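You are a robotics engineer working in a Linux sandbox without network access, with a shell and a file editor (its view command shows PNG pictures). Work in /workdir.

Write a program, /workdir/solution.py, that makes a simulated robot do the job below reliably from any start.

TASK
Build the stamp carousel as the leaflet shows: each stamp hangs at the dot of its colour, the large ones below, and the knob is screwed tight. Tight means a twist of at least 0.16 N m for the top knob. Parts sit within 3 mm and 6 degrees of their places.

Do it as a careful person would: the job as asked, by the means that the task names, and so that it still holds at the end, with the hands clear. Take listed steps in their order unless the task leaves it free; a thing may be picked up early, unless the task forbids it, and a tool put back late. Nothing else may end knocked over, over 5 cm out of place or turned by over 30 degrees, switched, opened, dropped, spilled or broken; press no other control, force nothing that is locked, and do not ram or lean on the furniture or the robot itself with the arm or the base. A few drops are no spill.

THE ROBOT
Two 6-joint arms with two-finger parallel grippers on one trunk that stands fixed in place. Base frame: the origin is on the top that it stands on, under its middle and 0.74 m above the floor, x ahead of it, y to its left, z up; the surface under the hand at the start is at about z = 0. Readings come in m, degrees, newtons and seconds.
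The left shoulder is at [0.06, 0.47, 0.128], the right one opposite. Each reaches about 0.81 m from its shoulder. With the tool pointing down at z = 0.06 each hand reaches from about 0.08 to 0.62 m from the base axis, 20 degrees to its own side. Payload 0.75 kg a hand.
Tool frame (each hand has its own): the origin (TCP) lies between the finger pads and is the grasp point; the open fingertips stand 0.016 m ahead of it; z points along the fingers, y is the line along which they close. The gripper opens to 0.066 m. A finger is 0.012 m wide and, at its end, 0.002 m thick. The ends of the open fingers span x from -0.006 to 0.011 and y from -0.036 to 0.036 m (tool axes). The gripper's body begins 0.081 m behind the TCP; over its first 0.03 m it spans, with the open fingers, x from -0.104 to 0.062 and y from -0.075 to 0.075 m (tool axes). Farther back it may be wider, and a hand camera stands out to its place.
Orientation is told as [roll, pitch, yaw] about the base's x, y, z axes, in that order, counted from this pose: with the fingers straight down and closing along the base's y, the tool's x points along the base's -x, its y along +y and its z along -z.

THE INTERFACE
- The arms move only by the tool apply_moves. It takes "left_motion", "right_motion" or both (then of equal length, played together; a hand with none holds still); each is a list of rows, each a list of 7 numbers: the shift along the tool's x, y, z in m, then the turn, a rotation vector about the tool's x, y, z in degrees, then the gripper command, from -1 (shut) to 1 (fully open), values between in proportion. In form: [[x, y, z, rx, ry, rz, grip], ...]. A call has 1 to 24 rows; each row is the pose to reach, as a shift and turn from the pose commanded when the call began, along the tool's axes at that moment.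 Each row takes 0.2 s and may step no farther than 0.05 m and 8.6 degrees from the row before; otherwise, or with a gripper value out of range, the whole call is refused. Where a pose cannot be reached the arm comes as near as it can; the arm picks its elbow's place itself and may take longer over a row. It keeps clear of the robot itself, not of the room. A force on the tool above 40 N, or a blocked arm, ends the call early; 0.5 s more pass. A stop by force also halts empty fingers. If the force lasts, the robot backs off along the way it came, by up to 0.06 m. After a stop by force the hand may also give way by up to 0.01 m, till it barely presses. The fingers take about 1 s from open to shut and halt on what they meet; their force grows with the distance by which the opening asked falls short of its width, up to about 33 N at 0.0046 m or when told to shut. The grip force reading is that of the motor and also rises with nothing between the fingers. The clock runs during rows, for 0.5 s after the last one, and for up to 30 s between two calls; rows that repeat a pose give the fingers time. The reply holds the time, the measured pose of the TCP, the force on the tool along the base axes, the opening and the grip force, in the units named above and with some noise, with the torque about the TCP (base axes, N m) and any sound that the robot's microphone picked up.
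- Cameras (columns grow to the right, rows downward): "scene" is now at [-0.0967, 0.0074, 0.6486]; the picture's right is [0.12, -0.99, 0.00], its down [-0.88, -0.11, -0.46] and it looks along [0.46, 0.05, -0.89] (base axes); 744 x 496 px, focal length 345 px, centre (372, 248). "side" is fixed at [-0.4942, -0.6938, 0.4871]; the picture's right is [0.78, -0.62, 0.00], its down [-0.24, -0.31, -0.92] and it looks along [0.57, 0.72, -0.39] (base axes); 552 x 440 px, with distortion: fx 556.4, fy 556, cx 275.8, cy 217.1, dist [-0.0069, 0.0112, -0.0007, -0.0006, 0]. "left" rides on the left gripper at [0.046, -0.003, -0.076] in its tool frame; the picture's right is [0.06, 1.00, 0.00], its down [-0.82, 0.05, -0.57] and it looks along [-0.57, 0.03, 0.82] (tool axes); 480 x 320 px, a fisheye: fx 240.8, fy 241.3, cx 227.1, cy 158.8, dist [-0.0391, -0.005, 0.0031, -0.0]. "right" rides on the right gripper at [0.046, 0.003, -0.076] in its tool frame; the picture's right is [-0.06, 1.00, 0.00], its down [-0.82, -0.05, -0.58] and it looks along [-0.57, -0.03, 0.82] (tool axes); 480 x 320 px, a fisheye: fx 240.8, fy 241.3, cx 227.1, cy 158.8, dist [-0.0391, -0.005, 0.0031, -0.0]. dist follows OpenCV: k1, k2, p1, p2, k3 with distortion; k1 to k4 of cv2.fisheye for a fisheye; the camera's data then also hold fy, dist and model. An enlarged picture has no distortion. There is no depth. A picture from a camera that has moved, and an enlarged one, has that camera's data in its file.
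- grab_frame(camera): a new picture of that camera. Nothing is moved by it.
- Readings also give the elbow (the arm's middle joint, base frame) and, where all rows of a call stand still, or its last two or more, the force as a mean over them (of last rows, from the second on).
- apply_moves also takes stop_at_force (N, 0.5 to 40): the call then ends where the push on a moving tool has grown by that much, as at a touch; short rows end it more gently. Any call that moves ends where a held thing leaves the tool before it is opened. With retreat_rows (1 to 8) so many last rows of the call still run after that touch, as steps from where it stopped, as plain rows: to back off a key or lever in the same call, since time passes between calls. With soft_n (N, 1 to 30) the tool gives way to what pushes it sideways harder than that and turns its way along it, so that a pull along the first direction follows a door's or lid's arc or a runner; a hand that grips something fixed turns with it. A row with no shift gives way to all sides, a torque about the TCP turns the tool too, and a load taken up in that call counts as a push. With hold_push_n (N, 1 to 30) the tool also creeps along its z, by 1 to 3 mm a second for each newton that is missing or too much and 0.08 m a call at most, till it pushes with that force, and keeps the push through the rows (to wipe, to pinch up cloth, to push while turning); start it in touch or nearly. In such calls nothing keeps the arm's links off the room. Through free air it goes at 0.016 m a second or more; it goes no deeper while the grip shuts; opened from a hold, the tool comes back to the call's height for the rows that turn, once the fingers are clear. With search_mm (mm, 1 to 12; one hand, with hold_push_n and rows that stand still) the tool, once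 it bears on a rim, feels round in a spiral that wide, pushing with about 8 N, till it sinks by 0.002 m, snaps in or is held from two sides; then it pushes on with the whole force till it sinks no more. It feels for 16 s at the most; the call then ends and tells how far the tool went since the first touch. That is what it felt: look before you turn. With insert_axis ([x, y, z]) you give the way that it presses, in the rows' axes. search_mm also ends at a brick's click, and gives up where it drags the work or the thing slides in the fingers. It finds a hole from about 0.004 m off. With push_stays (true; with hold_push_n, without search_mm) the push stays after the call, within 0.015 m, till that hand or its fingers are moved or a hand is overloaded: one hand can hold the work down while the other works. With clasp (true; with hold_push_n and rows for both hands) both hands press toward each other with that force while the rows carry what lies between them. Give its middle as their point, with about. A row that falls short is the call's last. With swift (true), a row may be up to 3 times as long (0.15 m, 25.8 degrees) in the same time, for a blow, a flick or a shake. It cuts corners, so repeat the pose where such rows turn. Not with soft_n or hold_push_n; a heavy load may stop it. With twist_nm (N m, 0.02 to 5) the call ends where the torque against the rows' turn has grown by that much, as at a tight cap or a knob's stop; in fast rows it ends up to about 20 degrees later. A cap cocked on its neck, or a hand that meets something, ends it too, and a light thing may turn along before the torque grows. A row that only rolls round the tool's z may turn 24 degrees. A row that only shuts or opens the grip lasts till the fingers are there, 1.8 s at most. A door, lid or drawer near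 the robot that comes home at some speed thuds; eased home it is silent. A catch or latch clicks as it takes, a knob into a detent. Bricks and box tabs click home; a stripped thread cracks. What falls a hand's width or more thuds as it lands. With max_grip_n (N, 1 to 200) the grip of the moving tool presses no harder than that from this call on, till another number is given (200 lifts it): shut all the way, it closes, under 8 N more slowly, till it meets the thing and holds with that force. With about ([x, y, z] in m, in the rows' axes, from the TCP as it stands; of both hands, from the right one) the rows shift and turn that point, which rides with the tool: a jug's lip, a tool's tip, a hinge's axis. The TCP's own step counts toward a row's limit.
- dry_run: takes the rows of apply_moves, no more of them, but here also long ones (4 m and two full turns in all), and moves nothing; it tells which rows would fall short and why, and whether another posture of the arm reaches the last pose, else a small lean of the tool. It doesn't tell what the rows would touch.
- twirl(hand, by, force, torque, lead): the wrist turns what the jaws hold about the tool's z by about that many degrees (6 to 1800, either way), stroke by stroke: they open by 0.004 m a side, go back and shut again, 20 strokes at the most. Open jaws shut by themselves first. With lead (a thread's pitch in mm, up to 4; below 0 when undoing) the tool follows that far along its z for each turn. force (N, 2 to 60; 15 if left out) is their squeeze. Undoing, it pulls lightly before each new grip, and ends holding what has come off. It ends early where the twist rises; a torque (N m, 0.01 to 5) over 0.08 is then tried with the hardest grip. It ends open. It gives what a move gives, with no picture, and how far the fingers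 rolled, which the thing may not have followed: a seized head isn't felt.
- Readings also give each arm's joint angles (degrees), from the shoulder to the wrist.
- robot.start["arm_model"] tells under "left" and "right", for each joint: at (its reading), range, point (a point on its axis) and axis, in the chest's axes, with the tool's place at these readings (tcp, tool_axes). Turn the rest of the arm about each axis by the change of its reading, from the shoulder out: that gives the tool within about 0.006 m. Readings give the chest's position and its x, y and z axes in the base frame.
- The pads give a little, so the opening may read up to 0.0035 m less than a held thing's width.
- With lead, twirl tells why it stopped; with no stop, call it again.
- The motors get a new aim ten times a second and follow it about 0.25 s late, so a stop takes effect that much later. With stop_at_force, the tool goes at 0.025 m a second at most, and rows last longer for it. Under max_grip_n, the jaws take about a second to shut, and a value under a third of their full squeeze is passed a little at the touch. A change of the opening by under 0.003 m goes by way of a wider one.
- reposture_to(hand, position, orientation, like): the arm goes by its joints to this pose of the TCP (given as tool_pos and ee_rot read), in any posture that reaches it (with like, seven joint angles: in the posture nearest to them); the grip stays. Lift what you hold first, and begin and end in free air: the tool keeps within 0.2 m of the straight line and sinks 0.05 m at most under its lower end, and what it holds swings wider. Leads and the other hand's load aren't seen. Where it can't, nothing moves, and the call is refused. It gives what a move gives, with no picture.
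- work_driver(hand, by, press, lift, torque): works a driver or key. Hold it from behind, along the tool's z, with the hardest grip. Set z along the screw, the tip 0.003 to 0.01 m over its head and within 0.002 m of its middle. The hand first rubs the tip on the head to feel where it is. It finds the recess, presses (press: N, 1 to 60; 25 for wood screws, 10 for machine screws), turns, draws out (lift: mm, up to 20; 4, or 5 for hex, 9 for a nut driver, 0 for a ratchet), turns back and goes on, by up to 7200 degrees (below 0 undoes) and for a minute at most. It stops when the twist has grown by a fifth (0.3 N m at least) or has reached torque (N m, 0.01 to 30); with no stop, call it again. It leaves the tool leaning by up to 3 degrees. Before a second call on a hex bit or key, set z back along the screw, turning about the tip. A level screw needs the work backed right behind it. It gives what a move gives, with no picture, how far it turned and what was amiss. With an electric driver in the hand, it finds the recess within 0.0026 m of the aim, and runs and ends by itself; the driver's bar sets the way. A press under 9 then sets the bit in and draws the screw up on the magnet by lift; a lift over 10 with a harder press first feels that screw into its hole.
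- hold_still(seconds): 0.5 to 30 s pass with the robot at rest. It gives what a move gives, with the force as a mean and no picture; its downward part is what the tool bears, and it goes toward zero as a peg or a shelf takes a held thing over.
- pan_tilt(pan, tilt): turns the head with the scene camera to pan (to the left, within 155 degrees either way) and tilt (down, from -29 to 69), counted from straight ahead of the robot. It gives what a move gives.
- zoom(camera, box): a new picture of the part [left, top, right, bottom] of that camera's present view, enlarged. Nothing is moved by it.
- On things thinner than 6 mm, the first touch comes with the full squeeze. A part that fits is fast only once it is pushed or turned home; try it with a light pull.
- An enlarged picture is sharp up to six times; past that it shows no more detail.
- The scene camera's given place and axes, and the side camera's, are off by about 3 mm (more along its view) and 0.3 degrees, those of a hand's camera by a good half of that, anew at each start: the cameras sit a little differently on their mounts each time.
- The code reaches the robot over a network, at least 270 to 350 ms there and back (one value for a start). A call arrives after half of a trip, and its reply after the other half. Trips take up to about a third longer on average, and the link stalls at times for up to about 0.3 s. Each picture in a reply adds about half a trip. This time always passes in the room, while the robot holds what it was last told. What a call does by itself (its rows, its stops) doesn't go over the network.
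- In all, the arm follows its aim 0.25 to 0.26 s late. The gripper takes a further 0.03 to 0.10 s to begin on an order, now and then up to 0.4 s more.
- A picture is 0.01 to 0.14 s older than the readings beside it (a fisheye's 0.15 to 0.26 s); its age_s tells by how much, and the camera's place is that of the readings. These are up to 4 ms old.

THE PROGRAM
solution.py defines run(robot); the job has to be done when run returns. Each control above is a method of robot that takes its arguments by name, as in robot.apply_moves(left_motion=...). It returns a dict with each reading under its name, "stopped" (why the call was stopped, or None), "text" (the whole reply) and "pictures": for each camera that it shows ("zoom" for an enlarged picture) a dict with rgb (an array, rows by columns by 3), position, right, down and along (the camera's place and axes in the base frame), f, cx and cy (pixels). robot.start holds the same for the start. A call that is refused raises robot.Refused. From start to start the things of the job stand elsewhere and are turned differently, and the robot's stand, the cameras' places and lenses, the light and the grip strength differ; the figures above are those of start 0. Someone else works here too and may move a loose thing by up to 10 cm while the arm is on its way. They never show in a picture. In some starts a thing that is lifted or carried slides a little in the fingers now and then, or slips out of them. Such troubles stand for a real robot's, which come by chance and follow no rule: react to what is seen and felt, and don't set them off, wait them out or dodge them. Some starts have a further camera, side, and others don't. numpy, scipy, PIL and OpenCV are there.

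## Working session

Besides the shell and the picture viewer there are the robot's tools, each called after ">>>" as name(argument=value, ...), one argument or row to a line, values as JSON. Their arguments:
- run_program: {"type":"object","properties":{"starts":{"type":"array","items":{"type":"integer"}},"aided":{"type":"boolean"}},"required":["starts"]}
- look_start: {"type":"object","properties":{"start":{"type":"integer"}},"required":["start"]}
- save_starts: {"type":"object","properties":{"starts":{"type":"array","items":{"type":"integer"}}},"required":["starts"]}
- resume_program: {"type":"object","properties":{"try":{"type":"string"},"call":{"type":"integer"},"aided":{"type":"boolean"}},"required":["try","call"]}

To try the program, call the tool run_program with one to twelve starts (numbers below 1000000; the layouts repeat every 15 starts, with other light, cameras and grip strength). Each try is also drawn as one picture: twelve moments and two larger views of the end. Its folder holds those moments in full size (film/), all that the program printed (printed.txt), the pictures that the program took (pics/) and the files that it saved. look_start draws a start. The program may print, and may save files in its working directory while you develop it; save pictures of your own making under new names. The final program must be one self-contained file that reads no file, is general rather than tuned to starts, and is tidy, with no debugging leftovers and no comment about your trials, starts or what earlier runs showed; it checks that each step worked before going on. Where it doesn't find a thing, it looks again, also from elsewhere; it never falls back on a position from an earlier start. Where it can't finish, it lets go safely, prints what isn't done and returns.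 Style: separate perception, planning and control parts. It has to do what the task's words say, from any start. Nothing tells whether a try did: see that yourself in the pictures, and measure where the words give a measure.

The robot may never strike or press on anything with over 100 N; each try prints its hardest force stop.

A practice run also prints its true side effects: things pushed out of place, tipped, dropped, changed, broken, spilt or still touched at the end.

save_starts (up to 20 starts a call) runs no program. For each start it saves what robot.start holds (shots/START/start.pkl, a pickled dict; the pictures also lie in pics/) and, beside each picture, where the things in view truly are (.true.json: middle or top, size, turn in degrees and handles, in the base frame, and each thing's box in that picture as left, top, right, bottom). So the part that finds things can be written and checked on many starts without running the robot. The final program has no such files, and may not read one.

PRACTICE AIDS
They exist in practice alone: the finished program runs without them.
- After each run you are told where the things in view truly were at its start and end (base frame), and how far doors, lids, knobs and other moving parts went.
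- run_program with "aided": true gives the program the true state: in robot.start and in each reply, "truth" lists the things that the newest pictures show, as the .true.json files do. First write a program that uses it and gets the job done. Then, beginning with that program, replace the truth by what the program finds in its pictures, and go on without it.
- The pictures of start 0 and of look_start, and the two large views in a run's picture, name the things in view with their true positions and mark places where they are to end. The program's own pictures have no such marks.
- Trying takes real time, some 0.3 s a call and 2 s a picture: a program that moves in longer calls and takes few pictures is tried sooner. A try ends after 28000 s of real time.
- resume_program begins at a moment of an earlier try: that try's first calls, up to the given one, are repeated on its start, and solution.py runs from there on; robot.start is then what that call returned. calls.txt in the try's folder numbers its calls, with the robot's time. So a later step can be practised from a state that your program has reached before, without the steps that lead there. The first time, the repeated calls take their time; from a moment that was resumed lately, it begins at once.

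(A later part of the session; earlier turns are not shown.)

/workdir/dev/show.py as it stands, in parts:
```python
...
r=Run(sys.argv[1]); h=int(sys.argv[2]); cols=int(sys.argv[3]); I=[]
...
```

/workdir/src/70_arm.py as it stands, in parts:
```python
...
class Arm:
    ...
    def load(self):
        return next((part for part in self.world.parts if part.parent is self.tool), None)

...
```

>>> run_program(
  starts=[51,52,53,54,55,56,57,58,59,60,61,62],
)

```text
start 51: the program ran to its end; ended at 893 s after 563 calls; force stops 0; side effects: none; picture: runs/029_start51/film.png
truly, at the start (base frame, m): carousel foot middle [0.145, -0.037, 0.09], turned -83.0 degrees; short sleeve middle [0.199, 0.141, 0.032], turned -92.0 degrees; large wheel middle [0.147, 0.269, 0.018], turned -67.0 degrees; large stamp middle [0.154, -0.229, 0.035], turned -92.0 degrees; large stamp middle [0.022, -0.283, 0.035], turned -92.0 degrees; large stamp middle [0.085, -0.344, 0.035], turned -92.0 degrees; large stamp middle [0.221, -0.173, 0.035], turned -92.0 degrees; large stamp middle [0.091, -0.168, 0.035], turned -92.0 degrees; large stamp middle [0.217, -0.29, 0.035], turned -92.0 degrees; large stamp middle [0.024, -0.224, 0.035], turned -92.0 degrees; large stamp middle [0.152, -0.287, 0.035], turned -92.0 degrees; long sleeve middle [0.137, 0.141, 0.037], turned -92.0 degrees; small wheel middle [0.026, 0.178, 0.018], turned -67.0 degrees; small stamp middle [0.02, -0.341, 0.035], turned -92.0 degrees; small stamp middle [0.089, -0.227, 0.035], turned -92.0 degrees; small stamp middle [0.026, -0.166, 0.035], turned -92.0 degrees
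truly, at the end (base frame, m): carousel foot middle [0.144, -0.037, 0.09], turned -84.0 degrees; short sleeve middle [0.145, -0.037, 0.046], turned -99.0 degrees; large wheel middle [0.145, -0.037, 0.08], turned -125.0 degrees; large stamp middle [0.09, 0.002, 0.069], turned 137.0 degrees; large stamp middle [0.078, -0.048, 0.069], turned 150.0 degrees; large stamp middle [0.106, -0.091, 0.069], turned 16.0 degrees; large stamp middle [0.156, -0.102, 0.069], turned -81.0 degrees; large stamp middle [0.198, -0.075, 0.069], turned -71.0 degrees; large stamp middle [0.21, -0.026, 0.069], turned 8.0 degrees; large stamp middle [0.183, 0.018, 0.069], turned 2.0 degrees; large stamp middle [0.133, 0.029, 0.069], turned 87.0 degrees; long sleeve middle [0.144, -0.037, 0.119], turned -107.0 degrees; small wheel middle [0.144, -0.037, 0.158], turned 25.0 degrees; small stamp middle [0.161, -0.07, 0.147], turned -78.0 degrees; small stamp middle [0.182, -0.032, 0.147], turned 53.0 degrees; small stamp middle [0.151, 0.002, 0.147], turned 111.0 degrees
Setback: the fingers do not get round the knob
The carousel is built, its knob tight.

start 52: the program ran to its end; ended at 867 s after 578 calls; force stops 0; side effects: none; picture: runs/029_start52/film.png
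truly, at the start (base frame, m): carousel foot middle [0.162, -0.022, 0.09], turned -85.0 degrees; short sleeve middle [0.196, 0.152, 0.032], turned -89.0 degrees; large wheel middle [0.137, 0.277, 0.018], turned -64.0 degrees; large stamp middle [0.147, -0.206, 0.035], turned -89.0 degrees; large stamp middle [0.018, -0.266, 0.035], turned -89.0 degrees; large stamp middle [0.083, -0.324, 0.035], turned -89.0 degrees; large stamp middle [0.211, -0.146, 0.035], turned -89.0 degrees; large stamp middle [0.081, -0.148, 0.035], turned -89.0 degrees; large stamp middle [0.213, -0.263, 0.035], turned -89.0 degrees; large stamp middle [0.017, -0.208, 0.035], turned -89.0 degrees; large stamp middle [0.148, -0.264, 0.035], turned -89.0 degrees; long sleeve middle [0.134, 0.149, 0.037], turned -89.0 degrees; small wheel middle [0.022, 0.18, 0.018], turned -64.0 degrees; small stamp middle [0.018, -0.325, 0.035], turned -89.0 degrees; small stamp middle [0.082, -0.207, 0.035], turned -89.0 degrees; small stamp middle [0.016, -0.149, 0.035], turned -89.0 degrees
truly, at the end (base frame, m): carousel foot middle [0.162, -0.022, 0.09], turned -85.0 degrees; short sleeve middle [0.162, -0.022, 0.046], turned -95.0 degrees; large wheel middle [0.162, -0.023, 0.08], turned -127.0 degrees; large stamp middle [0.108, 0.019, 0.069], turned 137.0 degrees; large stamp middle [0.095, -0.032, 0.069], turned 151.0 degrees; large stamp middle [0.122, -0.077, 0.069], turned -89.0 degrees; large stamp middle [0.171, -0.09, 0.069], turned -80.0 degrees; large stamp middle [0.217, -0.063, 0.069], turned -56.0 degrees; large stamp middle [0.23, -0.012, 0.069], turned 21.0 degrees; large stamp middle [0.203, 0.032, 0.069], turned 19.0 degrees; large stamp middle [0.152, 0.045, 0.069], turned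 97.0 degrees; long sleeve middle [0.162, -0.022, 0.119], turned -103.0 degrees; small wheel middle [0.161, -0.022, 0.158], turned 96.0 degrees; small stamp middle [0.201, -0.018, 0.147], turned 27.0 degrees; small stamp middle [0.17, 0.017, 0.147], turned 120.0 degrees; small stamp middle [0.128, -0.002, 0.147], turned -179.0 degrees
The carousel is built, its knob tight.

start 53: the program ran to its end; ended at 862 s after 553 calls; force stops 0; side effects: none; picture: runs/029_start53/film.png
truly, at the start (base frame, m): carousel foot middle [0.173, 0.015, 0.09], turned -81.0 degrees; short sleeve middle [0.213, 0.153, 0.032], turned -85.0 degrees; large wheel middle [0.146, 0.274, 0.018], turned -60.0 degrees; large stamp middle [0.128, -0.205, 0.035], turned -84.0 degrees; large stamp middle [0.004, -0.275, 0.035], turned -84.0 degrees; large stamp middle [0.074, -0.327, 0.035], turned -84.0 degrees; large stamp middle [0.187, -0.14, 0.035], turned -84.0 degrees; large stamp middle [0.058, -0.153, 0.035], turned -84.0 degrees; large stamp middle [0.198, -0.257, 0.035], turned -84.0 degrees; large stamp middle [-0.002, -0.217, 0.035], turned -84.0 degrees; large stamp middle [0.133, -0.263, 0.035], turned -84.0 degrees; long sleeve middle [0.152, 0.146, 0.037], turned -85.0 degrees; small wheel middle [0.037, 0.17, 0.018], turned -60.0 degrees; small stamp middle [0.01, -0.334, 0.035], turned -84.0 degrees; small stamp middle [0.063, -0.211, 0.035], turned -84.0 degrees; small stamp middle [-0.007, -0.159, 0.035], turned -84.0 degrees
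truly, at the end (base frame, m): carousel foot middle [0.173, 0.016, 0.09], turned -82.0 degrees; short sleeve middle [0.173, 0.016, 0.046], turned -103.0 degrees; large wheel middle [0.172, 0.016, 0.08], turned 8.0 degrees; large stamp middle [0.182, -0.05, 0.069], turned -88.0 degrees; large stamp middle [0.228, -0.025, 0.069], turned -23.0 degrees; large stamp middle [0.239, 0.026, 0.069], turned 45.0 degrees; large stamp middle [0.214, 0.071, 0.069], turned 105.0 degrees; large stamp middle [0.163, 0.083, 0.069], turned 129.0 degrees; large stamp middle [0.118, 0.057, 0.069], turned -154.0 degrees; large stamp middle [0.106, 0.006, 0.069], turned -154.0 degrees; large stamp middle [0.132, -0.037, 0.069], turned -76.0 degrees; long sleeve middle [0.172, 0.016, 0.119], turned -92.0 degrees; small wheel middle [0.172, 0.016, 0.158], turned 94.0 degrees; small stamp middle [0.212, 0.019, 0.147], turned -2.0 degrees; small stamp middle [0.182, 0.055, 0.147], turned 124.0 degrees; small stamp middle [0.139, 0.036, 0.147], turned 176.0 degrees
The carousel is built, its knob tight.

start 54: the program ran to its end; ended at 883 s after 561 calls; force stops 0; side effects: none; picture: runs/029_start54/film.png
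truly, at the start (base frame, m): carousel foot middle [0.16, -0.045, 0.09], turned -102.0 degrees; short sleeve middle [0.218, 0.176, 0.032], turned -80.0 degrees; large wheel middle [0.14, 0.291, 0.018], turned -55.0 degrees; large stamp middle [0.142, -0.23, 0.035], turned -90.0 degrees; large stamp middle [0.012, -0.289, 0.035], turned -90.0 degrees; large stamp middle [0.077, -0.347, 0.035], turned -90.0 degrees; large stamp middle [0.207, -0.172, 0.035], turned -90.0 degrees; large stamp middle [0.077, -0.172, 0.035], turned -90.0 degrees; large stamp middle [0.207, -0.289, 0.035], turned -90.0 degrees; large stamp middle [0.012, -0.23, 0.035], turned -90.0 degrees; large stamp middle [0.142, -0.289, 0.035], turned -90.0 degrees; long sleeve middle [0.157, 0.164, 0.037], turned -80.0 degrees; small wheel middle [0.041, 0.177, 0.018], turned -55.0 degrees; small stamp middle [0.012, -0.347, 0.035], turned -90.0 degrees; small stamp middle [0.077, -0.23, 0.035], turned -90.0 degrees; small stamp middle [0.012, -0.172, 0.035], turned -90.0 degrees
truly, at the end (base frame, m): carousel foot middle [0.16, -0.045, 0.09], turned -103.0 degrees; short sleeve middle [0.16, -0.045, 0.046], turned -98.0 degrees; large wheel middle [0.16, -0.045, 0.08], turned -124.0 degrees; large stamp middle [0.104, -0.006, 0.069], turned 140.0 degrees; large stamp middle [0.093, -0.057, 0.069], turned 151.0 degrees; large stamp middle [0.122, -0.1, 0.069], turned -1.0 degrees; large stamp middle [0.173, -0.111, 0.069], turned -77.0 degrees; large stamp middle [0.217, -0.083, 0.069], turned -56.0 degrees; large stamp middle [0.227, -0.032, 0.069], turned 24.0 degrees; large stamp middle [0.199, 0.011, 0.069], turned 20.0 degrees; large stamp middle [0.148, 0.022, 0.069], turned 73.0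 degrees; long sleeve middle [0.16, -0.045, 0.119], turned -99.0 degrees; small wheel middle [0.16, -0.045, 0.158], turned -118.0 degrees; small stamp middle [0.126, -0.026, 0.147], turned 107.0 degrees; small stamp middle [0.133, -0.072, 0.147], turned -97.0 degrees; small stamp middle [0.177, -0.08, 0.147], turned -112.0 degrees
Setback: the pink large stamp is not where it was
The carousel is built, its knob tight.

start 55: the program ran to its end; ended at 795 s after 522 calls; force stops 0; side effects: none; picture: runs/029_start55/film.png
truly, at the start (base frame, m): carousel foot middle [0.155, -0.007, 0.09], turned -70.0 degrees; short sleeve middle [0.201, 0.135, 0.032], turned -88.0 degrees; large wheel middle [0.142, 0.26, 0.018], turned -63.0 degrees; large stamp middle [0.153, -0.22, 0.035], turned -88.0 degrees; large stamp middle [0.025, -0.284, 0.035], turned -88.0 degrees; large stamp middle [0.092, -0.34, 0.035], turned -88.0 degrees; large stamp middle [0.215, -0.159, 0.035], turned -88.0 degrees; large stamp middle [0.086, -0.165, 0.035], turned -88.0 degrees; large stamp middle [0.22, -0.276, 0.035], turned -88.0 degrees; large stamp middle [0.023, -0.225, 0.035], turned -88.0 degrees; large stamp middle [0.155, -0.279, 0.035], turned -88.0 degrees; long sleeve middle [0.139, 0.132, 0.037], turned -88.0 degrees; small wheel middle [0.026, 0.163, 0.018], turned -63.0 degrees; small stamp middle [0.027, -0.342, 0.035], turned -88.0 degrees; small stamp middle [0.088, -0.223, 0.035], turned -88.0 degrees; small stamp middle [0.021, -0.167, 0.035], turned -88.0 degrees
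truly, at the end (base frame, m): carousel foot middle [0.154, -0.007, 0.09], turned -70.0 degrees; short sleeve middle [0.154, -0.006, 0.046], turned -98.0 degrees; large wheel middle [0.154, -0.006, 0.08], turned -124.0 degrees; large stamp middle [0.098, 0.032, 0.069], turned 143.0 degrees; large stamp middle [0.088, -0.019, 0.069], turned 158.0 degrees; large stamp middle [0.117, -0.061, 0.069], turned 25.0 degrees; large stamp middle [0.168, -0.071, 0.069], turned -75.0 degrees; large stamp middle [0.21, -0.044, 0.069], turned -51.0 degrees; large stamp middle [0.22, 0.007, 0.069], turned 27.0 degrees; large stamp middle [0.192, 0.049, 0.069], turned 26.0 degrees; large stamp middle [0.142, 0.059, 0.069], turned 104.0 degrees; long sleeve middle [0.154, -0.006, 0.119], turned -98.0 degrees; small wheel middle [0.155, -0.007, 0.158], turned 168.0 degrees; small stamp middle [0.163, 0.032, 0.147], turned 60.0 degrees; small stamp middle [0.122, 0.013, 0.147], turned 122.0 degrees; small stamp middle [0.127, -0.031, 0.147], turned -104.0 degrees
The carousel is built, its knob tight.

start 56: the program ran to its end; ended at 840 s after 562 calls; force stops 0; side effects: none; picture: runs/029_start56/film.png
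truly, at the start (base frame, m): carousel foot middle [0.143, -0.016, 0.09], turned -87.0 degrees; short sleeve middle [0.216, 0.16, 0.032], turned -83.0 degrees; large wheel middle [0.144, 0.277, 0.018], turned -58.0 degrees; large stamp middle [0.137, -0.218, 0.035], turned -95.0 degrees; large stamp middle [0.003, -0.266, 0.035], turned -95.0 degrees; large stamp middle [0.063, -0.329, 0.035], turned -95.0 degrees; large stamp middle [0.207, -0.164, 0.035], turned -95.0 degrees; large stamp middle [0.077, -0.154, 0.035], turned -95.0 degrees; large stamp middle [0.197, -0.281, 0.035], turned -95.0 degrees; large stamp middle [0.008, -0.207, 0.035], turned -95.0 degrees; large stamp middle [0.132, -0.276, 0.035], turned -95.0 degrees; long sleeve middle [0.155, 0.15, 0.037], turned -83.0 degrees; small wheel middle [0.04, 0.169, 0.018], turned -58.0 degrees; small stamp middle [-0.002, -0.324, 0.035], turned -95.0 degrees; small stamp middle [0.072, -0.212, 0.035], turned -95.0 degrees; small stamp middle [0.012, -0.149, 0.035], turned -95.0 degrees
truly, at the end (base frame, m): carousel foot middle [0.143, -0.016, 0.09], turned -88.0 degrees; short sleeve middle [0.143, -0.016, 0.046], turned -108.0 degrees; large wheel middle [0.143, -0.015, 0.08], turned 10.0 degrees; large stamp middle [0.155, -0.081, 0.069], turned -92.0 degrees; large stamp middle [0.199, -0.054, 0.069], turned -29.0 degrees; large stamp middle [0.21, -0.003, 0.069], turned 33.0 degrees; large stamp middle [0.182, 0.04, 0.069], turned 104.0 degrees; large stamp middle [0.131, 0.051, 0.069], turned 125.0 degrees; large stamp middle [0.087, 0.024, 0.069], turned -159.0 degrees; large stamp middle [0.077, -0.027, 0.069], turned -159.0 degrees; large stamp middle [0.104, -0.07, 0.069], turned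 -57.0 degrees; long sleeve middle [0.143, -0.015, 0.119], turned -95.0 degrees; small wheel middle [0.143, -0.016, 0.158], turned 95.0 degrees; small stamp middle [0.183, -0.012, 0.147], turned 19.0 degrees; small stamp middle [0.152, 0.024, 0.147], turned 114.0 degrees; small stamp middle [0.11, 0.004, 0.147], turned 171.0 degrees
Setback: the pink large stamp is not where it was
The carousel is built, its knob tight.

start 57: the program ran to its end; ended at 843 s after 542 calls; force stops 0; side effects: none; picture: runs/029_start57/film.png
truly, at the start (base frame, m): carousel foot middle [0.147, -0.023, 0.09], turned -107.0 degrees; short sleeve middle [0.191, 0.164, 0.032], turned -95.0 degrees; large wheel middle [0.145, 0.294, 0.018], turned -70.0 degrees; large stamp middle [0.137, -0.217, 0.035], turned -85.0 degrees; large stamp middle [0.013, -0.287, 0.035], turned -85.0 degrees; large stamp middle [0.083, -0.339, 0.035], turned -85.0 degrees; large stamp middle [0.196, -0.152, 0.035], turned -85.0 degrees; large stamp middle [0.067, -0.165, 0.035], turned -85.0 degrees; large stamp middle [0.207, -0.269, 0.035], turned -85.0 degrees; large stamp middle [0.007, -0.229, 0.035], turned -85.0 degrees; large stamp middle [0.142, -0.275, 0.035], turned -85.0 degrees; long sleeve middle [0.129, 0.167, 0.037], turned -95.0 degrees; small wheel middle [0.02, 0.21, 0.018], turned -70.0 degrees; small stamp middle [0.019, -0.346, 0.035], turned -85.0 degrees; small stamp middle [0.072, -0.223, 0.035], turned -85.0 degrees; small stamp middle [0.002, -0.171, 0.035], turned -85.0 degrees
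truly, at the end (base frame, m): carousel foot middle [0.147, -0.023, 0.09], turned -107.0 degrees; short sleeve middle [0.147, -0.023, 0.046], turned -96.0 degrees; large wheel middle [0.147, -0.023, 0.08], turned -125.0 degrees; large stamp middle [0.093, 0.017, 0.069], turned 141.0 degrees; large stamp middle [0.082, -0.033, 0.069], turned 154.0 degrees; large stamp middle [0.108, -0.077, 0.069], turned 7.0 degrees; large stamp middle [0.158, -0.089, 0.069], turned -76.0 degrees; large stamp middle [0.202, -0.061, 0.069], turned -55.0 degrees; large stamp middle [0.213, -0.011, 0.069], turned 25.0 degrees; large stamp middle [0.186, 0.031, 0.069], turned 21.0 degrees; large stamp middle [0.137, 0.044, 0.069], turned 103.0 degrees; long sleeve middle [0.147, -0.023, 0.119], turned -106.0 degrees; small wheel middle [0.147, -0.023, 0.158], turned 24.0 degrees; small stamp middle [0.162, -0.057, 0.147], turned -88.0 degrees; small stamp middle [0.185, -0.018, 0.147], turned 54.0 degrees; small stamp middle [0.155, 0.016, 0.147], turned 112.0 degrees
The carousel is built, its knob tight.

start 58: the program ran to its end; ended at 911 s after 616 calls; force stops 0; side effects: none; picture: runs/029_start58/film.png
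truly, at the start (base frame, m): carousel foot middle [0.143, 0.009, 0.09], turned -61.0 degrees; short sleeve middle [0.195, 0.165, 0.032], turned -92.0 degrees; large wheel middle [0.143, 0.293, 0.018], turned -67.0 degrees; large stamp middle [0.145, -0.223, 0.035], turned -88.0 degrees; large stamp middle [0.017, -0.286, 0.035], turned -88.0 degrees; large stamp middle [0.083, -0.342, 0.035], turned -88.0 degrees; large stamp middle [0.208, -0.163, 0.035], turned -88.0 degrees; large stamp middle [0.078, -0.167, 0.035], turned -88.0 degrees; large stamp middle [0.212, -0.28, 0.035], turned -88.0 degrees; large stamp middle [0.015, -0.227, 0.035], turned -88.0 degrees; large stamp middle [0.147, -0.282, 0.035], turned -88.0 degrees; long sleeve middle [0.133, 0.165, 0.037], turned -92.0 degrees; small wheel middle [0.022, 0.202, 0.018], turned -67.0 degrees; small stamp middle [0.018, -0.344, 0.035], turned -88.0 degrees; small stamp middle [0.08, -0.225, 0.035], turned -88.0 degrees; small stamp middle [0.013, -0.169, 0.035], turned -88.0 degrees
truly, at the end (base frame, m): carousel foot middle [0.143, 0.009, 0.09], turned -62.0 degrees; short sleeve middle [0.143, 0.009, 0.046], turned -98.0 degrees; large wheel middle [0.143, 0.009, 0.08], turned -167.0 degrees; large stamp middle [0.128, 0.076, 0.069], turned 98.0 degrees; large stamp middle [0.086, 0.046, 0.069], turned 109.0 degrees; large stamp middle [0.078, -0.005, 0.069], turned 74.0 degrees; large stamp middle [0.107, -0.049, 0.069], turned -64.0 degrees; large stamp middle [0.158, -0.057, 0.069], turned -96.0 degrees; large stamp middle [0.199, -0.027, 0.069], turned -19.0 degrees; large stamp middle [0.208, 0.024, 0.069], turned -25.0 degrees; large stamp middle [0.18, 0.067, 0.069], turned 58.0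 degrees; long sleeve middle [0.143, 0.009, 0.119], turned -105.0 degrees; small wheel middle [0.142, 0.009, 0.158], turned 20.0 degrees; small stamp middle [0.155, -0.027, 0.147], turned -123.0 degrees; small stamp middle [0.182, 0.011, 0.147], turned 44.0 degrees; small stamp middle [0.153, 0.048, 0.147], turned 105.0 degrees
Setback: the large wheel slipped out of the left hand
Setback: the small wheel slipped out of the left hand
The carousel is built, its knob tight.

start 59: the program ran to its end; ended at 893 s after 561 calls; force stops 0; side effects: none; picture: runs/029_start59/film.png
truly, at the start (base frame, m): carousel foot middle [0.165, 0.016, 0.09], turned -88.0 degrees; short sleeve middle [0.186, 0.156, 0.032], turned -97.0 degrees; large wheel middle [0.145, 0.287, 0.018], turned -72.0 degrees; large stamp middle [0.143, -0.223, 0.035], turned -88.0 degrees; large stamp middle [0.014, -0.286, 0.035], turned -88.0 degrees; large stamp middle [0.081, -0.342, 0.035], turned -88.0 degrees; large stamp middle [0.206, -0.163, 0.035], turned -88.0 degrees; large stamp middle [0.076, -0.167, 0.035], turned -88.0 degrees; large stamp middle [0.209, -0.28, 0.035], turned -88.0 degrees; large stamp middle [0.013, -0.227, 0.035], turned -88.0 degrees; large stamp middle [0.144, -0.282, 0.035], turned -88.0 degrees; long sleeve middle [0.124, 0.161, 0.037], turned -97.0 degrees; small wheel middle [0.017, 0.208, 0.018], turned -72.0 degrees; small stamp middle [0.016, -0.344, 0.035], turned -88.0 degrees; small stamp middle [0.078, -0.225, 0.035], turned -88.0 degrees; small stamp middle [0.011, -0.169, 0.035], turned -88.0 degrees
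truly, at the end (base frame, m): carousel foot middle [0.164, 0.016, 0.09], turned -88.0 degrees; short sleeve middle [0.164, 0.016, 0.046], turned -104.0 degrees; large wheel middle [0.164, 0.016, 0.08], turned 11.0 degrees; large stamp middle [0.177, -0.049, 0.069], turned -86.0 degrees; large stamp middle [0.22, -0.021, 0.069], turned -21.0 degrees; large stamp middle [0.23, 0.029, 0.069], turned 48.0 degrees; large stamp middle [0.202, 0.072, 0.069], turned 108.0 degrees; large stamp middle [0.152, 0.082, 0.069], turned 91.0 degrees; large stamp middle [0.109, 0.054, 0.069], turned -150.0 degrees; large stamp middle [0.099, 0.004, 0.069], turned -155.0 degrees; large stamp middle [0.127, -0.039, 0.069], turned -75.0 degrees; long sleeve middle [0.165, 0.016, 0.119], turned -97.0 degrees; small wheel middle [0.165, 0.016, 0.158], turned 171.0 degrees; small stamp middle [0.171, 0.055, 0.147], turned -76.0 degrees; small stamp middle [0.131, 0.034, 0.147], turned 120.0 degrees; small stamp middle [0.139, -0.011, 0.147], turned -108.0 degrees
Setback: the teal large stamp is not where it was
The carousel is built, its knob tight.

start 60: the program ran to its end; ended at 807 s after 517 calls; force stops 0; side effects: none; picture: runs/029_start60/film.png
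truly, at the start (base frame, m): carousel foot middle [0.144, -0.024, 0.09], turned -67.0 degrees; short sleeve middle [0.199, 0.157, 0.032], turned -89.0 degrees; large wheel middle [0.141, 0.283, 0.018], turned -64.0 degrees; large stamp middle [0.138, -0.228, 0.035], turned -88.0 degrees; large stamp middle [0.01, -0.291, 0.035], turned -88.0 degrees; large stamp middle [0.077, -0.347, 0.035], turned -88.0 degrees; large stamp middle [0.201, -0.168, 0.035], turned -88.0 degrees; large stamp middle [0.071, -0.172, 0.035], turned -88.0 degrees; large stamp middle [0.205, -0.285, 0.035], turned -88.0 degrees; large stamp middle [0.008, -0.232, 0.035], turned -88.0 degrees; large stamp middle [0.14, -0.287, 0.035], turned -88.0 degrees; long sleeve middle [0.137, 0.154, 0.037], turned -89.0 degrees; small wheel middle [0.024, 0.187, 0.018], turned -64.0 degrees; small stamp middle [0.012, -0.349, 0.035], turned -88.0 degrees; small stamp middle [0.073, -0.23, 0.035], turned -88.0 degrees; small stamp middle [0.006, -0.174, 0.035], turned -88.0 degrees
truly, at the end (base frame, m): carousel foot middle [0.144, -0.024, 0.09], turned -67.0 degrees; short sleeve middle [0.144, -0.024, 0.046], turned -97.0 degrees; large wheel middle [0.145, -0.024, 0.08], turned -124.0 degrees; large stamp middle [0.088, 0.015, 0.069], turned 141.0 degrees; large stamp middle [0.078, -0.036, 0.069], turned 154.0 degrees; large stamp middle [0.108, -0.08, 0.069], turned 3.0 degrees; large stamp middle [0.158, -0.091, 0.069], turned -76.0 degrees; large stamp middle [0.201, -0.062, 0.069], turned -53.0 degrees; large stamp middle [0.212, -0.01, 0.069], turned 27.0 degrees; large stamp middle [0.182, 0.033, 0.069], turned 21.0 degrees; large stamp middle [0.132, 0.043, 0.069], turned 102.0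 degrees; long sleeve middle [0.144, -0.024, 0.119], turned -99.0 degrees; small wheel middle [0.144, -0.023, 0.158], turned 26.0 degrees; small stamp middle [0.162, -0.058, 0.147], turned -94.0 degrees; small stamp middle [0.183, -0.017, 0.147], turned 50.0 degrees; small stamp middle [0.15, 0.016, 0.147], turned 109.0 degrees
The carousel is built, its knob tight.

start 61: the program ran to its end; ended at 839 s after 539 calls; force stops 0; side effects: none; picture: runs/029_start61/film.png
truly, at the start (base frame, m): carousel foot middle [0.138, -0.006, 0.09], turned -77.0 degrees; short sleeve middle [0.201, 0.15, 0.032], turned -83.0 degrees; large wheel middle [0.131, 0.268, 0.018], turned -58.0 degrees; large stamp middle [0.137, -0.222, 0.035], turned -91.0 degrees; large stamp middle [0.006, -0.279, 0.035], turned -91.0 degrees; large stamp middle [0.071, -0.338, 0.035], turned -91.0 degrees; large stamp middle [0.202, -0.164, 0.035], turned -91.0 degrees; large stamp middle [0.072, -0.163, 0.035], turned -91.0 degrees; large stamp middle [0.201, -0.281, 0.035], turned -91.0 degrees; large stamp middle [0.007, -0.221, 0.035], turned -91.0 degrees; large stamp middle [0.136, -0.281, 0.035], turned -91.0 degrees; long sleeve middle [0.14, 0.141, 0.037], turned -83.0 degrees; small wheel middle [0.025, 0.161, 0.018], turned -58.0 degrees; small stamp middle [0.006, -0.338, 0.035], turned -91.0 degrees; small stamp middle [0.072, -0.221, 0.035], turned -91.0 degrees; small stamp middle [0.007, -0.162, 0.035], turned -91.0 degrees
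truly, at the end (base frame, m): carousel foot middle [0.138, -0.006, 0.09], turned -77.0 degrees; short sleeve middle [0.139, -0.006, 0.046], turned -96.0 degrees; large wheel middle [0.139, -0.006, 0.08], turned -120.0 degrees; large stamp middle [0.081, 0.027, 0.069], turned 140.0 degrees; large stamp middle [0.073, -0.023, 0.069], turned 153.0 degrees; large stamp middle [0.106, -0.063, 0.069], turned 12.0 degrees; large stamp middle [0.157, -0.071, 0.069], turned -76.0 degrees; large stamp middle [0.197, -0.039, 0.069], turned -54.0 degrees; large stamp middle [0.204, 0.012, 0.069], turned 25.0 degrees; large stamp middle [0.172, 0.052, 0.069], turned 23.0 degrees; large stamp middle [0.121, 0.059, 0.069], turned 100.0 degrees; long sleeve middle [0.138, -0.006, 0.119], turned -97.0 degrees; small wheel middle [0.138, -0.006, 0.158], turned 101.0 degrees; small stamp middle [0.177, 0.002, 0.147], turned 25.0 degrees; small stamp middle [0.143, 0.034, 0.147], turned 123.0 degrees; small stamp middle [0.104, 0.01, 0.147], turned 179.0 degrees
The carousel is built, its knob tight.

start 62: the program ran to its end; ended at 824 s after 570 calls; force stops 0; side effects: none; picture: runs/029_start62/film.png
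truly, at the start (base frame, m): carousel foot middle [0.16, -0.04, 0.09], turned -93.0 degrees; short sleeve middle [0.188, 0.142, 0.032], turned -94.0 degrees; large wheel middle [0.141, 0.272, 0.018], turned -69.0 degrees; large stamp middle [0.143, -0.217, 0.035], turned -88.0 degrees; large stamp middle [0.015, -0.279, 0.035], turned -88.0 degrees; large stamp middle [0.081, -0.335, 0.035], turned -88.0 degrees; large stamp middle [0.206, -0.156, 0.035], turned -88.0 degrees; large stamp middle [0.076, -0.16, 0.035], turned -88.0 degrees; large stamp middle [0.21, -0.273, 0.035], turned -88.0 degrees; large stamp middle [0.013, -0.22, 0.035], turned -88.0 degrees; large stamp middle [0.145, -0.275, 0.035], turned -88.0 degrees; long sleeve middle [0.126, 0.145, 0.037], turned -94.0 degrees; small wheel middle [0.017, 0.187, 0.018], turned -69.0 degrees; small stamp middle [0.016, -0.337, 0.035], turned -88.0 degrees; small stamp middle [0.078, -0.219, 0.035], turned -88.0 degrees; small stamp middle [0.011, -0.162, 0.035], turned -88.0 degrees
truly, at the end (base frame, m): carousel foot middle [0.16, -0.041, 0.09], turned -94.0 degrees; short sleeve middle [0.16, -0.04, 0.046], turned -99.0 degrees; large wheel middle [0.16, -0.04, 0.08], turned -130.0 degrees; large stamp middle [0.109, 0.003, 0.069], turned 134.0 degrees; large stamp middle [0.092, -0.046, 0.069], turned 148.0 degrees; large stamp middle [0.116, -0.093, 0.069], turned -1.0 degrees; large stamp middle [0.166, -0.107, 0.069], turned -74.0 degrees; large stamp middle [0.211, -0.083, 0.069], turned -59.0 degrees; large stamp middle [0.226, -0.035, 0.069], turned 16.0 degrees; large stamp middle [0.204, 0.011, 0.069], turned 17.0 degrees; large stamp middle [0.155, 0.026, 0.069], turned 93.0 degrees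; long sleeve middle [0.16, -0.041, 0.119], turned -106.0 degrees; small wheel middle [0.16, -0.04, 0.158], turned 18.0 degrees; small stamp middle [0.171, -0.076, 0.147], turned -125.0 degrees; small stamp middle [0.199, -0.04, 0.147], turned 42.0 degrees; small stamp middle [0.172, -0.003, 0.147], turned 103.0 degrees
The carousel is built, its knob tight.
```

```bash
cd /workdir; cp solution.py old/solution_029.py; grep -n -B22 -A30 "SETBACK" runs/029_start51/log.txt | cut -c1-190
```

```text
704-[430 674s]       fit 454 right SMALL_STAMP 1 share 0.86 n 75 [-0.3  1.6 -1.1] [0.  0.1 0. ] chi 1 0.1s
705-[430 674s]     hung white small stamp right rad/tan/z [-0.1  0.5  1.5] tilt 0.5 
706-[430 674s] == inspect small wheel
707-[430 674s]     route [[157.0, -61.0, 228.0], [286.0, -364.0, 180.0]] worst [0.1, 0.0, 0.0] 0.5s
708-[432 680s]     travel right [ 286. -364.  180.] miss [ 0.  -0.5  0.3] q [ 25. -20. 120.  -1.  80.  -8.] F [6.3, 2.2, 2.0] w 31.7
709-[433 680s]       fit 455 scene FOOT 1 share 0.86 n 100 [ 0.3  0.1 -0.2] [-0.  0. -0.] chi 0 0.2s
710-[433 680s]     seen foot scene [140.9 -35.1   0.2] tilt 0.1 yaw 0.0 
711-[433 680s]       fit 468 scene SMALL_WHEEL 1 share 0.86 n 278 [-1.1  0.4  2. ] [ 0.2 -0.3 -0. ] chi 1 0.1s
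712-[433 680s]     seen small wheel scene [140.9 -34.8 148.4] tilt 0.5 yaw 152.3 
713-[433 680s]       fit 484 scene LARGE_WHEEL 1 share 0.89 n 250 [-0.4 -0.1  1. ] [ 0. -0. -0.] chi 0 0.2s
714-[433 680s]     seen large wheel scene [140.8 -34.9  70.3] tilt 0.1 yaw -34.1 
715-[434 680s]     stock kn:485 0.97/105
716-[435 680s]     stock whsm:486 0.82/56 resm:487 0.96/69 yesm:488 1.00/68 grsm:489 0.94/102 blsm:490 0.95/93
717-[435 680s] == start_knob
718-[435 680s]   -- take left knob 
719-[435 680s]     route [[286.0, 364.0, 181.0], [-8.0, 276.0, 114.0]] worst [0.0, 0.0, 0.6] 0.5s
720-[437 692s]     travel left [  5. 314.  64.] miss [-0.6 -0.4  1.4] q [-122.  -35.  154.   12.   52.  -64.] F [-1.5, -4.1, 0.5] w 42.8
721-[438 692s]       fit 491 left KNOB 1 share 0.92 n 98 [ 0.3 -1.5  0.2] [ 0.3  0.1 -0. ] chi 2 0.1s
722-[438 692s]     seen knob left [  5.5 313.1   8.2] tilt 0.0 yaw 0.0 
723-[439 694s]     glide miss [-1.4 -4.2  3.3] F [-1.4, -4.3, 4.8] w 42.5
724-[442 698s]     settle 3 [-1.9 -3.9  2.7] trim [ 0.02  0.07  0.22 -0.24  0.09 -0.09]
725-[442 698s]   LOSE knob [  5.5 313.1   8.2] tilt 0.0 yaw 0.0 
726:[442 698s] SETBACK the fingers do not get round the knob
727-[443 700s]     glide miss [-0.3  0.6 -0.3] F [0.2, -0.4, -4.9] w 42.8
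728-[443 700s] == recover
729-[443 700s]     route [[3.0, 310.0, 67.0], [286.0, 364.0, 180.0]] worst [0.0, 0.0, 0.0] 0.4s
730-[445 704s]     travel left [286. 364. 180.] miss [-2.  -0.6 -2.1] q [-26. -20. 120.  -0.  77.  -0.] F [-4.1, 2.4, -3.1] w 42.8
731-[446 704s]       fit 492 scene FOOT 1 share 0.86 n 100 [ 0.1 -0.1 -0.2] [ 0. -0.  0.] chi 0 0.1s
732-[446 704s]     seen foot scene [140.8 -35.2   0.2] tilt 0.1 yaw 0.0 
733-[446 704s]       fit 505 scene SMALL_WHEEL 1 share 0.87 n 281 [-1.   0.3  1.9] [ 0.1 -0.1 -0. ] chi 1 0.1s
734-[446 704s]     seen small wheel scene [140.8 -34.9 148.4] tilt 0.4 yaw 152.3 
735-[446 704s]       fit 521 scene LARGE_WHEEL 1 share 0.90 n 251 [-0.4 -0.   0.8] [ 0. -0.  0.] chi 0 0.2s
736-[446 704s]     seen large wheel scene [140.7 -35.   70.3] tilt 0.1 yaw -34.1 
737-[446 704s]     stock
738-[447 704s]   found knob fit 522 0.92 [  4.9 316.5   4.1] tilt 0.1 yaw 0.0 
739-[447 704s] == start_knob
740-[447 704s]   -- take left knob 
741-[447 704s]     route [[285.0, 364.0, 178.0], [-9.0, 280.0, 85.0]] worst [0.0, 0.0, 1.1] 0.5s
742-[449 715s]     travel left [  5. 317.  60.] miss [-1.8  0.7  0. ] q [-120.  -37.  156.   10.   49.  -46.] F [-0.7, -4.4, 0.7] w 42.8
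743-[450 715s]       fit 523 left KNOB 1 share 0.92 n 99 [ 0.8 -4.5  4. ] [ 0.3 -0.   0. ] chi 5 0.1s
744-[450 715s]     seen knob left [  4.4 313.4   9.8] tilt 0.2 yaw -0.0 
745-[451 717s]     glide miss [-0.4  2.1 -0.4] F [-1.2, 1.1, -4.5] w 42.8
746-[452 719s]     glide miss [ 0.7  1.  -0.7] F [2.5, -1.4, 4.3] w 42.8
747-[453 720s]     grip (0, 25) 22.6 F [-0.2, -2.7, 2.6] w 25.7
748-[454 722s]     glide miss [ 0.3  1.4 -1.1] F [0.0, -0.2, -5.6] w 25.7 load [  5.9 315.1  30.6] tilt 0.5 yaw 0.4 
749-[455 722s]       fit 524 left KNOB 1 share 0.95 n 69 [ 0.4 -0.7 -1. ] [-0.  -0.5 -0. ] chi 0 0.1s
750-[455 722s]     held knob left [-1.5  0.1  0.2] [-11.6  -0.1] 
751-[456 722s]       fit 525 scene FOOT 1 share 0.86 n 100 [ 0.2 -0.1 -0.1] [ 0. -0.  0.] chi 0 0.2s
752-[456 722s]     seen foot scene [141.  -35.5   0.2] tilt 0.1 yaw 0.0 
753-[456 722s]     route [[-9.0, 279.0, 106.0], [141.0, -33.0, 229.0]] worst [0.0, 0.0, 0.0] 0.5s
754-[458 729s]     travel left [141. -33. 229.] miss [-0.1  1.8 -2.2] q [-81.  23.  59.  -0.  84.  -1.] F [-1.4, 10.5, -5.6] w 25.7 load [141.  -33.2 201. ] tilt 0.6 yaw -1.1 
755-[459 729s]       fit 526 left KNOB 1 share 0.89 n 65 [ 0.  -0.3 -0.5] [-0.1 -0.1 -0. ] chi 0 0.1s
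756-[459 729s]     held knob left [-1.5  0.1  0.3] [-11.6  -0.1] 
```

```bash
cd /workdir; grep -n -B8 -A16 "SETBACK" runs/029_start58/log.txt | grep -v " fit [0-9]* scene" | cut -c1-190
```

```text
103-[65 106s]     settle 1 [ 0.3 -0.5  0.6] trim [-0.05 -0.05  0.08  0.1  -0.08 -0.11]
104-[66 108s]     grip (0, 25) 22.5 F [0.2, 2.0, 3.0] w 18.7
105-[67 109s]     glide miss [ 0.2  1.  -0.7] F [1.1, 2.0, -5.8] w 18.2 load [141.7 293.6  29.3] tilt 0.3 yaw 23.8 
107-[68 109s]     seen foot scene [140.6   7.    0. ] tilt 0.1 yaw -0.0 
108-[68 109s]     route [[158.0, 258.0, 134.0], [132.0, 57.0, 253.0]] worst [0.0, 0.0, 0.0] 1.0s
109-[70 114s]   >> apply_moves stopped in row 11 (left hand): the held thing left the tool; the commanded pose is now the measured one
110-[70 114s]   LOSE large wheel [161.5 151.3 180.8] tilt 0.3 yaw 23.3 
111:[71 116s] SETBACK the large wheel slipped out of the left hand
112-[71 116s] == recover
113-[71 116s]     route [[161.0, 153.0, 205.0], [287.0, 364.0, 180.0]] worst [0.0, 0.0, 0.0] 0.4s
114-[73 119s]     travel left [287. 364. 180.] miss [ 1.5  3.6 -1.8] q [-24. -20. 120.  -2.  79.  -3.] F [5.1, -2.2, 1.0] w 35.0
116-[75 120s]     seen foot scene [140.6   6.9   0. ] tilt 0.1 yaw -0.0 
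117-[76 120s]     stock losl:118 0.93/158 kn:119 0.90/97 rela:120 0.89/157 orla:121 0.88/151 yela:122 0.86/165 grla:123 0.85/158 tela:124 0.86/137 blla:125 0.88/172 pula:126 0.83/135 pila:12
118-[77 120s]   found large wheel fit 134 0.68 [180.6 248.6   5.7] tilt 5.6 yaw 34.4 
119-[77 120s] == thread large wheel
121-[78 120s]     seen foot scene [140.6   6.8   0. ] tilt 0.1 yaw -0.0 
122-[79 120s]     stock losl:139 0.95/161 kn:140 0.90/96 lawh:141 0.79/656 rela:142 0.88/155 orla:143 0.88/152 yela:144 0.86/164 grla:145 0.84/157 tela:146 0.91/145 blla:147 0.87/170 pula:14
123-[79 120s]   -- take left large wheel 
124-[79 120s]     route [[288.0, 368.0, 178.0], [181.0, 252.0, 60.0]] worst [0.0, 0.0, 0.0] 0.4s
125-[81 131s]     travel left [181. 252.  60.] miss [ 0.1 -0.   0.7] q [-62. -25. 153.   2.  27. -25.] F [3.3, -4.9, -0.6] w 35.0
126-[82 131s]       fit 156 left LARGE_WHEEL 1 share 0.93 n 487 [-5.7 -4.2 13.2] [-1.2  1.6  0.4] chi 14 0.1s
127-[82 131s]     seen large wheel left [174.9 244.5  18. ] tilt 7.3 yaw 34.6 
--
523-[331 498s]     grip (0, 25) 22.0 F [-1.0, 0.9, 2.7] w 18.5
524-[332 499s]     glide miss [ 0.   1.4 -0.8] F [-0.6, 0.1, -5.4] w 18.5 load [ 17.7 203.5  29.2] tilt 0.1 yaw 58.9 
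527-[333 499s]     seen foot scene [136.7   7.5   0.1] tilt 0.1 yaw -0.0 
528-[333 499s]     route [[18.0, 204.0, 54.0], [129.0, 57.0, 253.0]] worst [0.0, 0.0, 0.0] 0.6s
529-[335 504s]   >> apply_moves stopped in row 10 (left hand): the held thing left the tool; the commanded pose is now the measured one
530-[335 504s]   LOSE small wheel [ 90.2  78.6 168.3] tilt 0.4 yaw 72.0 
531:[336 505s] SETBACK the small wheel slipped out of the left hand
532-[336 505s] == recover
533-[336 505s]     route [[89.0, 80.0, 193.0], [287.0, 364.0, 180.0]] worst [0.0, 0.0, 0.0] 0.3s
534-[338 510s]     travel left [287. 364. 180.] miss [-1.4  0.3 -1.8] q [-24. -21. 121.  -2.  79.  -4.] F [5.8, -3.1, 2.1] w 35.0
537-[340 511s]     seen foot scene [136.6   7.6   0.1] tilt 0.1 yaw -0.0 
539-[340 511s]     seen large wheel scene [136.7   7.5  70.3] tilt 0.1 yaw -77.3 
540-[341 511s]     stock kn:444 0.92/99 whsm:445 0.90/142 resm:446 0.80/107 yesm:447 0.92/114 grsm:448 0.91/149 blsm:449 0.89/132
541-[343 511s]   found small wheel fit 451 0.91 [ 56.4 116.    5.5] tilt 3.2 yaw 43.2 
542-[343 511s] == thread small wheel
545-[344 511s]     seen foot scene [136.5   7.6   0.1] tilt 0.1 yaw -0.0 
547-[344 511s]     seen large wheel scene [136.7   7.5  70.3] tilt 0.2 yaw -77.4 
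```

```bash
cd /workdir; cat dev/show.py; ls runs/029_start51 runs/029_start51/film; python3 - <<'EOF'
import pickle,numpy as np
np.set_printoptions(suppress=True,precision=2,linewidth=200)
f=open('runs/029_start51/rec.pkl','rb')
while True:
    try: r=pickle.load(f)
    except EOFError: break
    if r[0]=='move' and 436<=r[1]<=453: print(r[1],'cmd',np.degrees(r[4]),'q',np.degrees(r[5]),'diff',np.degrees(r[4]-r[5]),r[9])
    if r[0]=='call' and r[1] in(439,442): print(r[4]['text'][:900])
    if r[0]=='start': print(r[1]['arm_model']['left']['range'])
EOF
```

```text
from lib import *
r=Run(sys.argv[1]); h=int(sys.argv[2]); cols=int(sys.argv[3]); I=[]
for a in sys.argv[4:]:
    if a[0]=='p':
        im=r.pic(int(a[1:]))['rgb']; im=(255*(im/255.)**.8).astype(np.uint8); im=im[::-1,::-1].copy() if im.shape[1]==480 else im; cv2.putText(im,a,(3,16),0,.55,(0,255,255),2); I.append(im)
    else: I.append(r.overlay(int(a.lstrip('r')),2 if h>520 else 1,a[0]=='r'))
sheet('/workdir/pics/a.png',I,cols,h)
runs/029_start51:
calls.txt
film
film.png
log.txt
pics
printed.txt
rec.pkl
solution.py

runs/029_start51/film:
00_0s.png
01_32s.png
02_68s.png
03_104s.png
04_147s.png
05_205s.png
06_286s.png
07_402s.png
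08_555s.png
09_653s.png
10_763s.png
11_893s.png
[[-175.0, 175.0], [-104.0, 70.0], [0.0, 0.0], [2.0, 178.0], [-175.0, 175.0], [-105.0, 126.0], [-175.0, 175.0]]
437 cmd [-122.3   -34.83  153.92   12.23   51.23  -64.  ] q [-122.31  -34.6   153.93   12.31   51.66  -64.27] diff [ 0.01 -0.23 -0.   -0.08 -0.43  0.27] [-1.5, -4.1, 0.5]
clock: 694.5
left_tool_pos: [-0.0055, 0.301, 0.0405]
left_ee_rot: [-3.3, -13.8, -65.1]
left_wrist_force: [-1.4, -4.3, 4.8]
left_ft_torque: [0.29, -0.16, -0.16]
left_width: 0.0425
left_grasp_force: 0.1
left_joint angles: [121.8, -29.1, 0.0, 157.2, -14.3, 42.4, 66.0]
left_elbow: [0.109, 0.55, 0.419]
right_tool_pos: [0.2873, -0.3708, 0.1801]
right_ee_rot: [-0.9, -0.1, 32.8]
right_wrist_force: [3.4, 1.1, 1.1]
right_ft_torque: [-0.03, 0.0, 0.03]
right_width: 0.0317
right_grasp_force: 0.0
right_joint angles: [24.3, -20.4, 0.0, 120.0, -0.9, 80.1, -8.4]
right_elbow: [0.016, -0.4902, 0.4299]
left joints allow a turn about the tool's z of: [100.0, 0.0]
chest position: [-0.0001, 0.0, 0.128]
chest axes: [[1.0, 0.0, 0.0], [0.0, 1.0, 0.0], [0.0, 0.0, 1.0]]
head pan, tilt: [-0.1, 68.0]
439 cmd [-121.59  -28.81  157.5    14.13   42.28  -66.64] q [-121.79  -29.09  157.16   14.38   42.39  -66.13] diff [ 0.2   0.28  0.34 -0.25 -0.11 -0.52] [-1.4, -4.3, 4.8]
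440 cmd [-122.25  -28.88  157.71   14.2    41.99  -66.79] q [-121.86  -28.99  157.29   14.62   42.16  -66.5 ] diff [-0.39  0.11  0.42 -0.42 -0.17 -0.29] [2.1, -6.5, 5.5]
441 cmd [-122.32  -29.31  157.87   14.19   41.96  -66.96] q [-122.22  -28.99  157.42   14.96   41.97  -66.92] diff [-0.1  -0.33  0.45 -0.78 -0.01 -0.04] [-1.5, -8.3, 3.5]
clock: 697.8
left_tool_pos: [-0.0061, 0.3015, 0.0394]
left_ee_rot: [-3.5, -14.0, -65.4]
left_wrist_force: [-4.9, -7.7, 3.4]
left_ft_torque: [0.5, -0.17, -0.13]
left_width: 0.0425
left_grasp_force: 0.0
left_joint angles: [122.0, -29.2, 0.0, 157.5, -14.5, 41.8, 66.1]
left_elbow: [0.1098, 0.5502, 0.419]
right_tool_pos: [0.2872, -0.3709, 0.1801]
right_ee_rot: [-0.9, -0.1, 32.8]
right_wrist_force: [1.4, 1.3, -0.2]
right_ft_torque: [-0.05, 0.01, 0.07]
right_width: 0.0317
right_grasp_force: 0.2
right_joint angles: [24.3, -20.4, 0.0, 120.0, -0.9, 80.1, -8.4]
right_elbow: [0.016, -0.4902, 0.4299]
left joints allow a turn about the tool's z of: [90.0, 0.0]
chest position: [-0.0001, 0.0, 0.128]
chest axes: [[1.0, 0.0, 0.0], [0.0, 1.0, 0.0], [0.0, 0.0, 1.0]]
head pan, tilt: [-0.1, 68.0]
442 cmd [-121.78  -29.25  157.96   14.1    42.19  -66.74] q [-122.1   -29.14  157.51   14.61   41.84  -66.35] diff [ 0.32 -0.11  0.45 -0.52  0.35 -0.39] [-4.9, -7.7, 3.4]
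443 cmd [-122.08  -34.89  152.87   12.46   50.97  -63.39] q [-122.22  -34.34  153.56   12.55   51.09  -63.89] diff [ 0.14 -0.55 -0.69 -0.09 -0.12  0.51] [0.2, -0.4, -4.9]
445 cmd [-25.32 -19.82 118.36  -0.47  77.59   0.11] q [-25.86 -19.9  119.75  -0.19  77.25  -0.32] diff [ 0.54  0.08 -1.39 -0.28  0.34  0.44] [-4.1, 2.4, -3.1]
449 cmd [-120.07  -37.23  156.32    9.49   48.51  -45.16] q [-120.45  -36.67  156.09    9.55   48.82  -45.63] diff [ 0.38 -0.56  0.23 -0.05 -0.31  0.47] [-0.7, -4.4, 0.7]
451 cmd [-118.87  -37.11  154.19    9.4    49.96  -43.99] q [-119.22  -37.07  155.14    9.04   50.12  -43.94] diff [ 0.35 -0.04 -0.95  0.36 -0.16 -0.06] [-1.2, 1.1, -4.5]
452 cmd [-118.94  -31.33  158.94   10.89   40.64  -46.51] q [-119.27  -31.39  158.99   11.05   40.84  -46.76] diff [ 0.33  0.06 -0.06 -0.15 -0.2   0.24] [2.5, -1.4, 4.3]
453 cmd [-118.94  -31.33  158.94   10.89   40.64  -46.51] q [-119.48  -31.39  159.06   11.28   40.91  -47.35] diff [ 0.54  0.06 -0.13 -0.39 -0.27  0.83] [-0.2, -2.7, 2.6]
```

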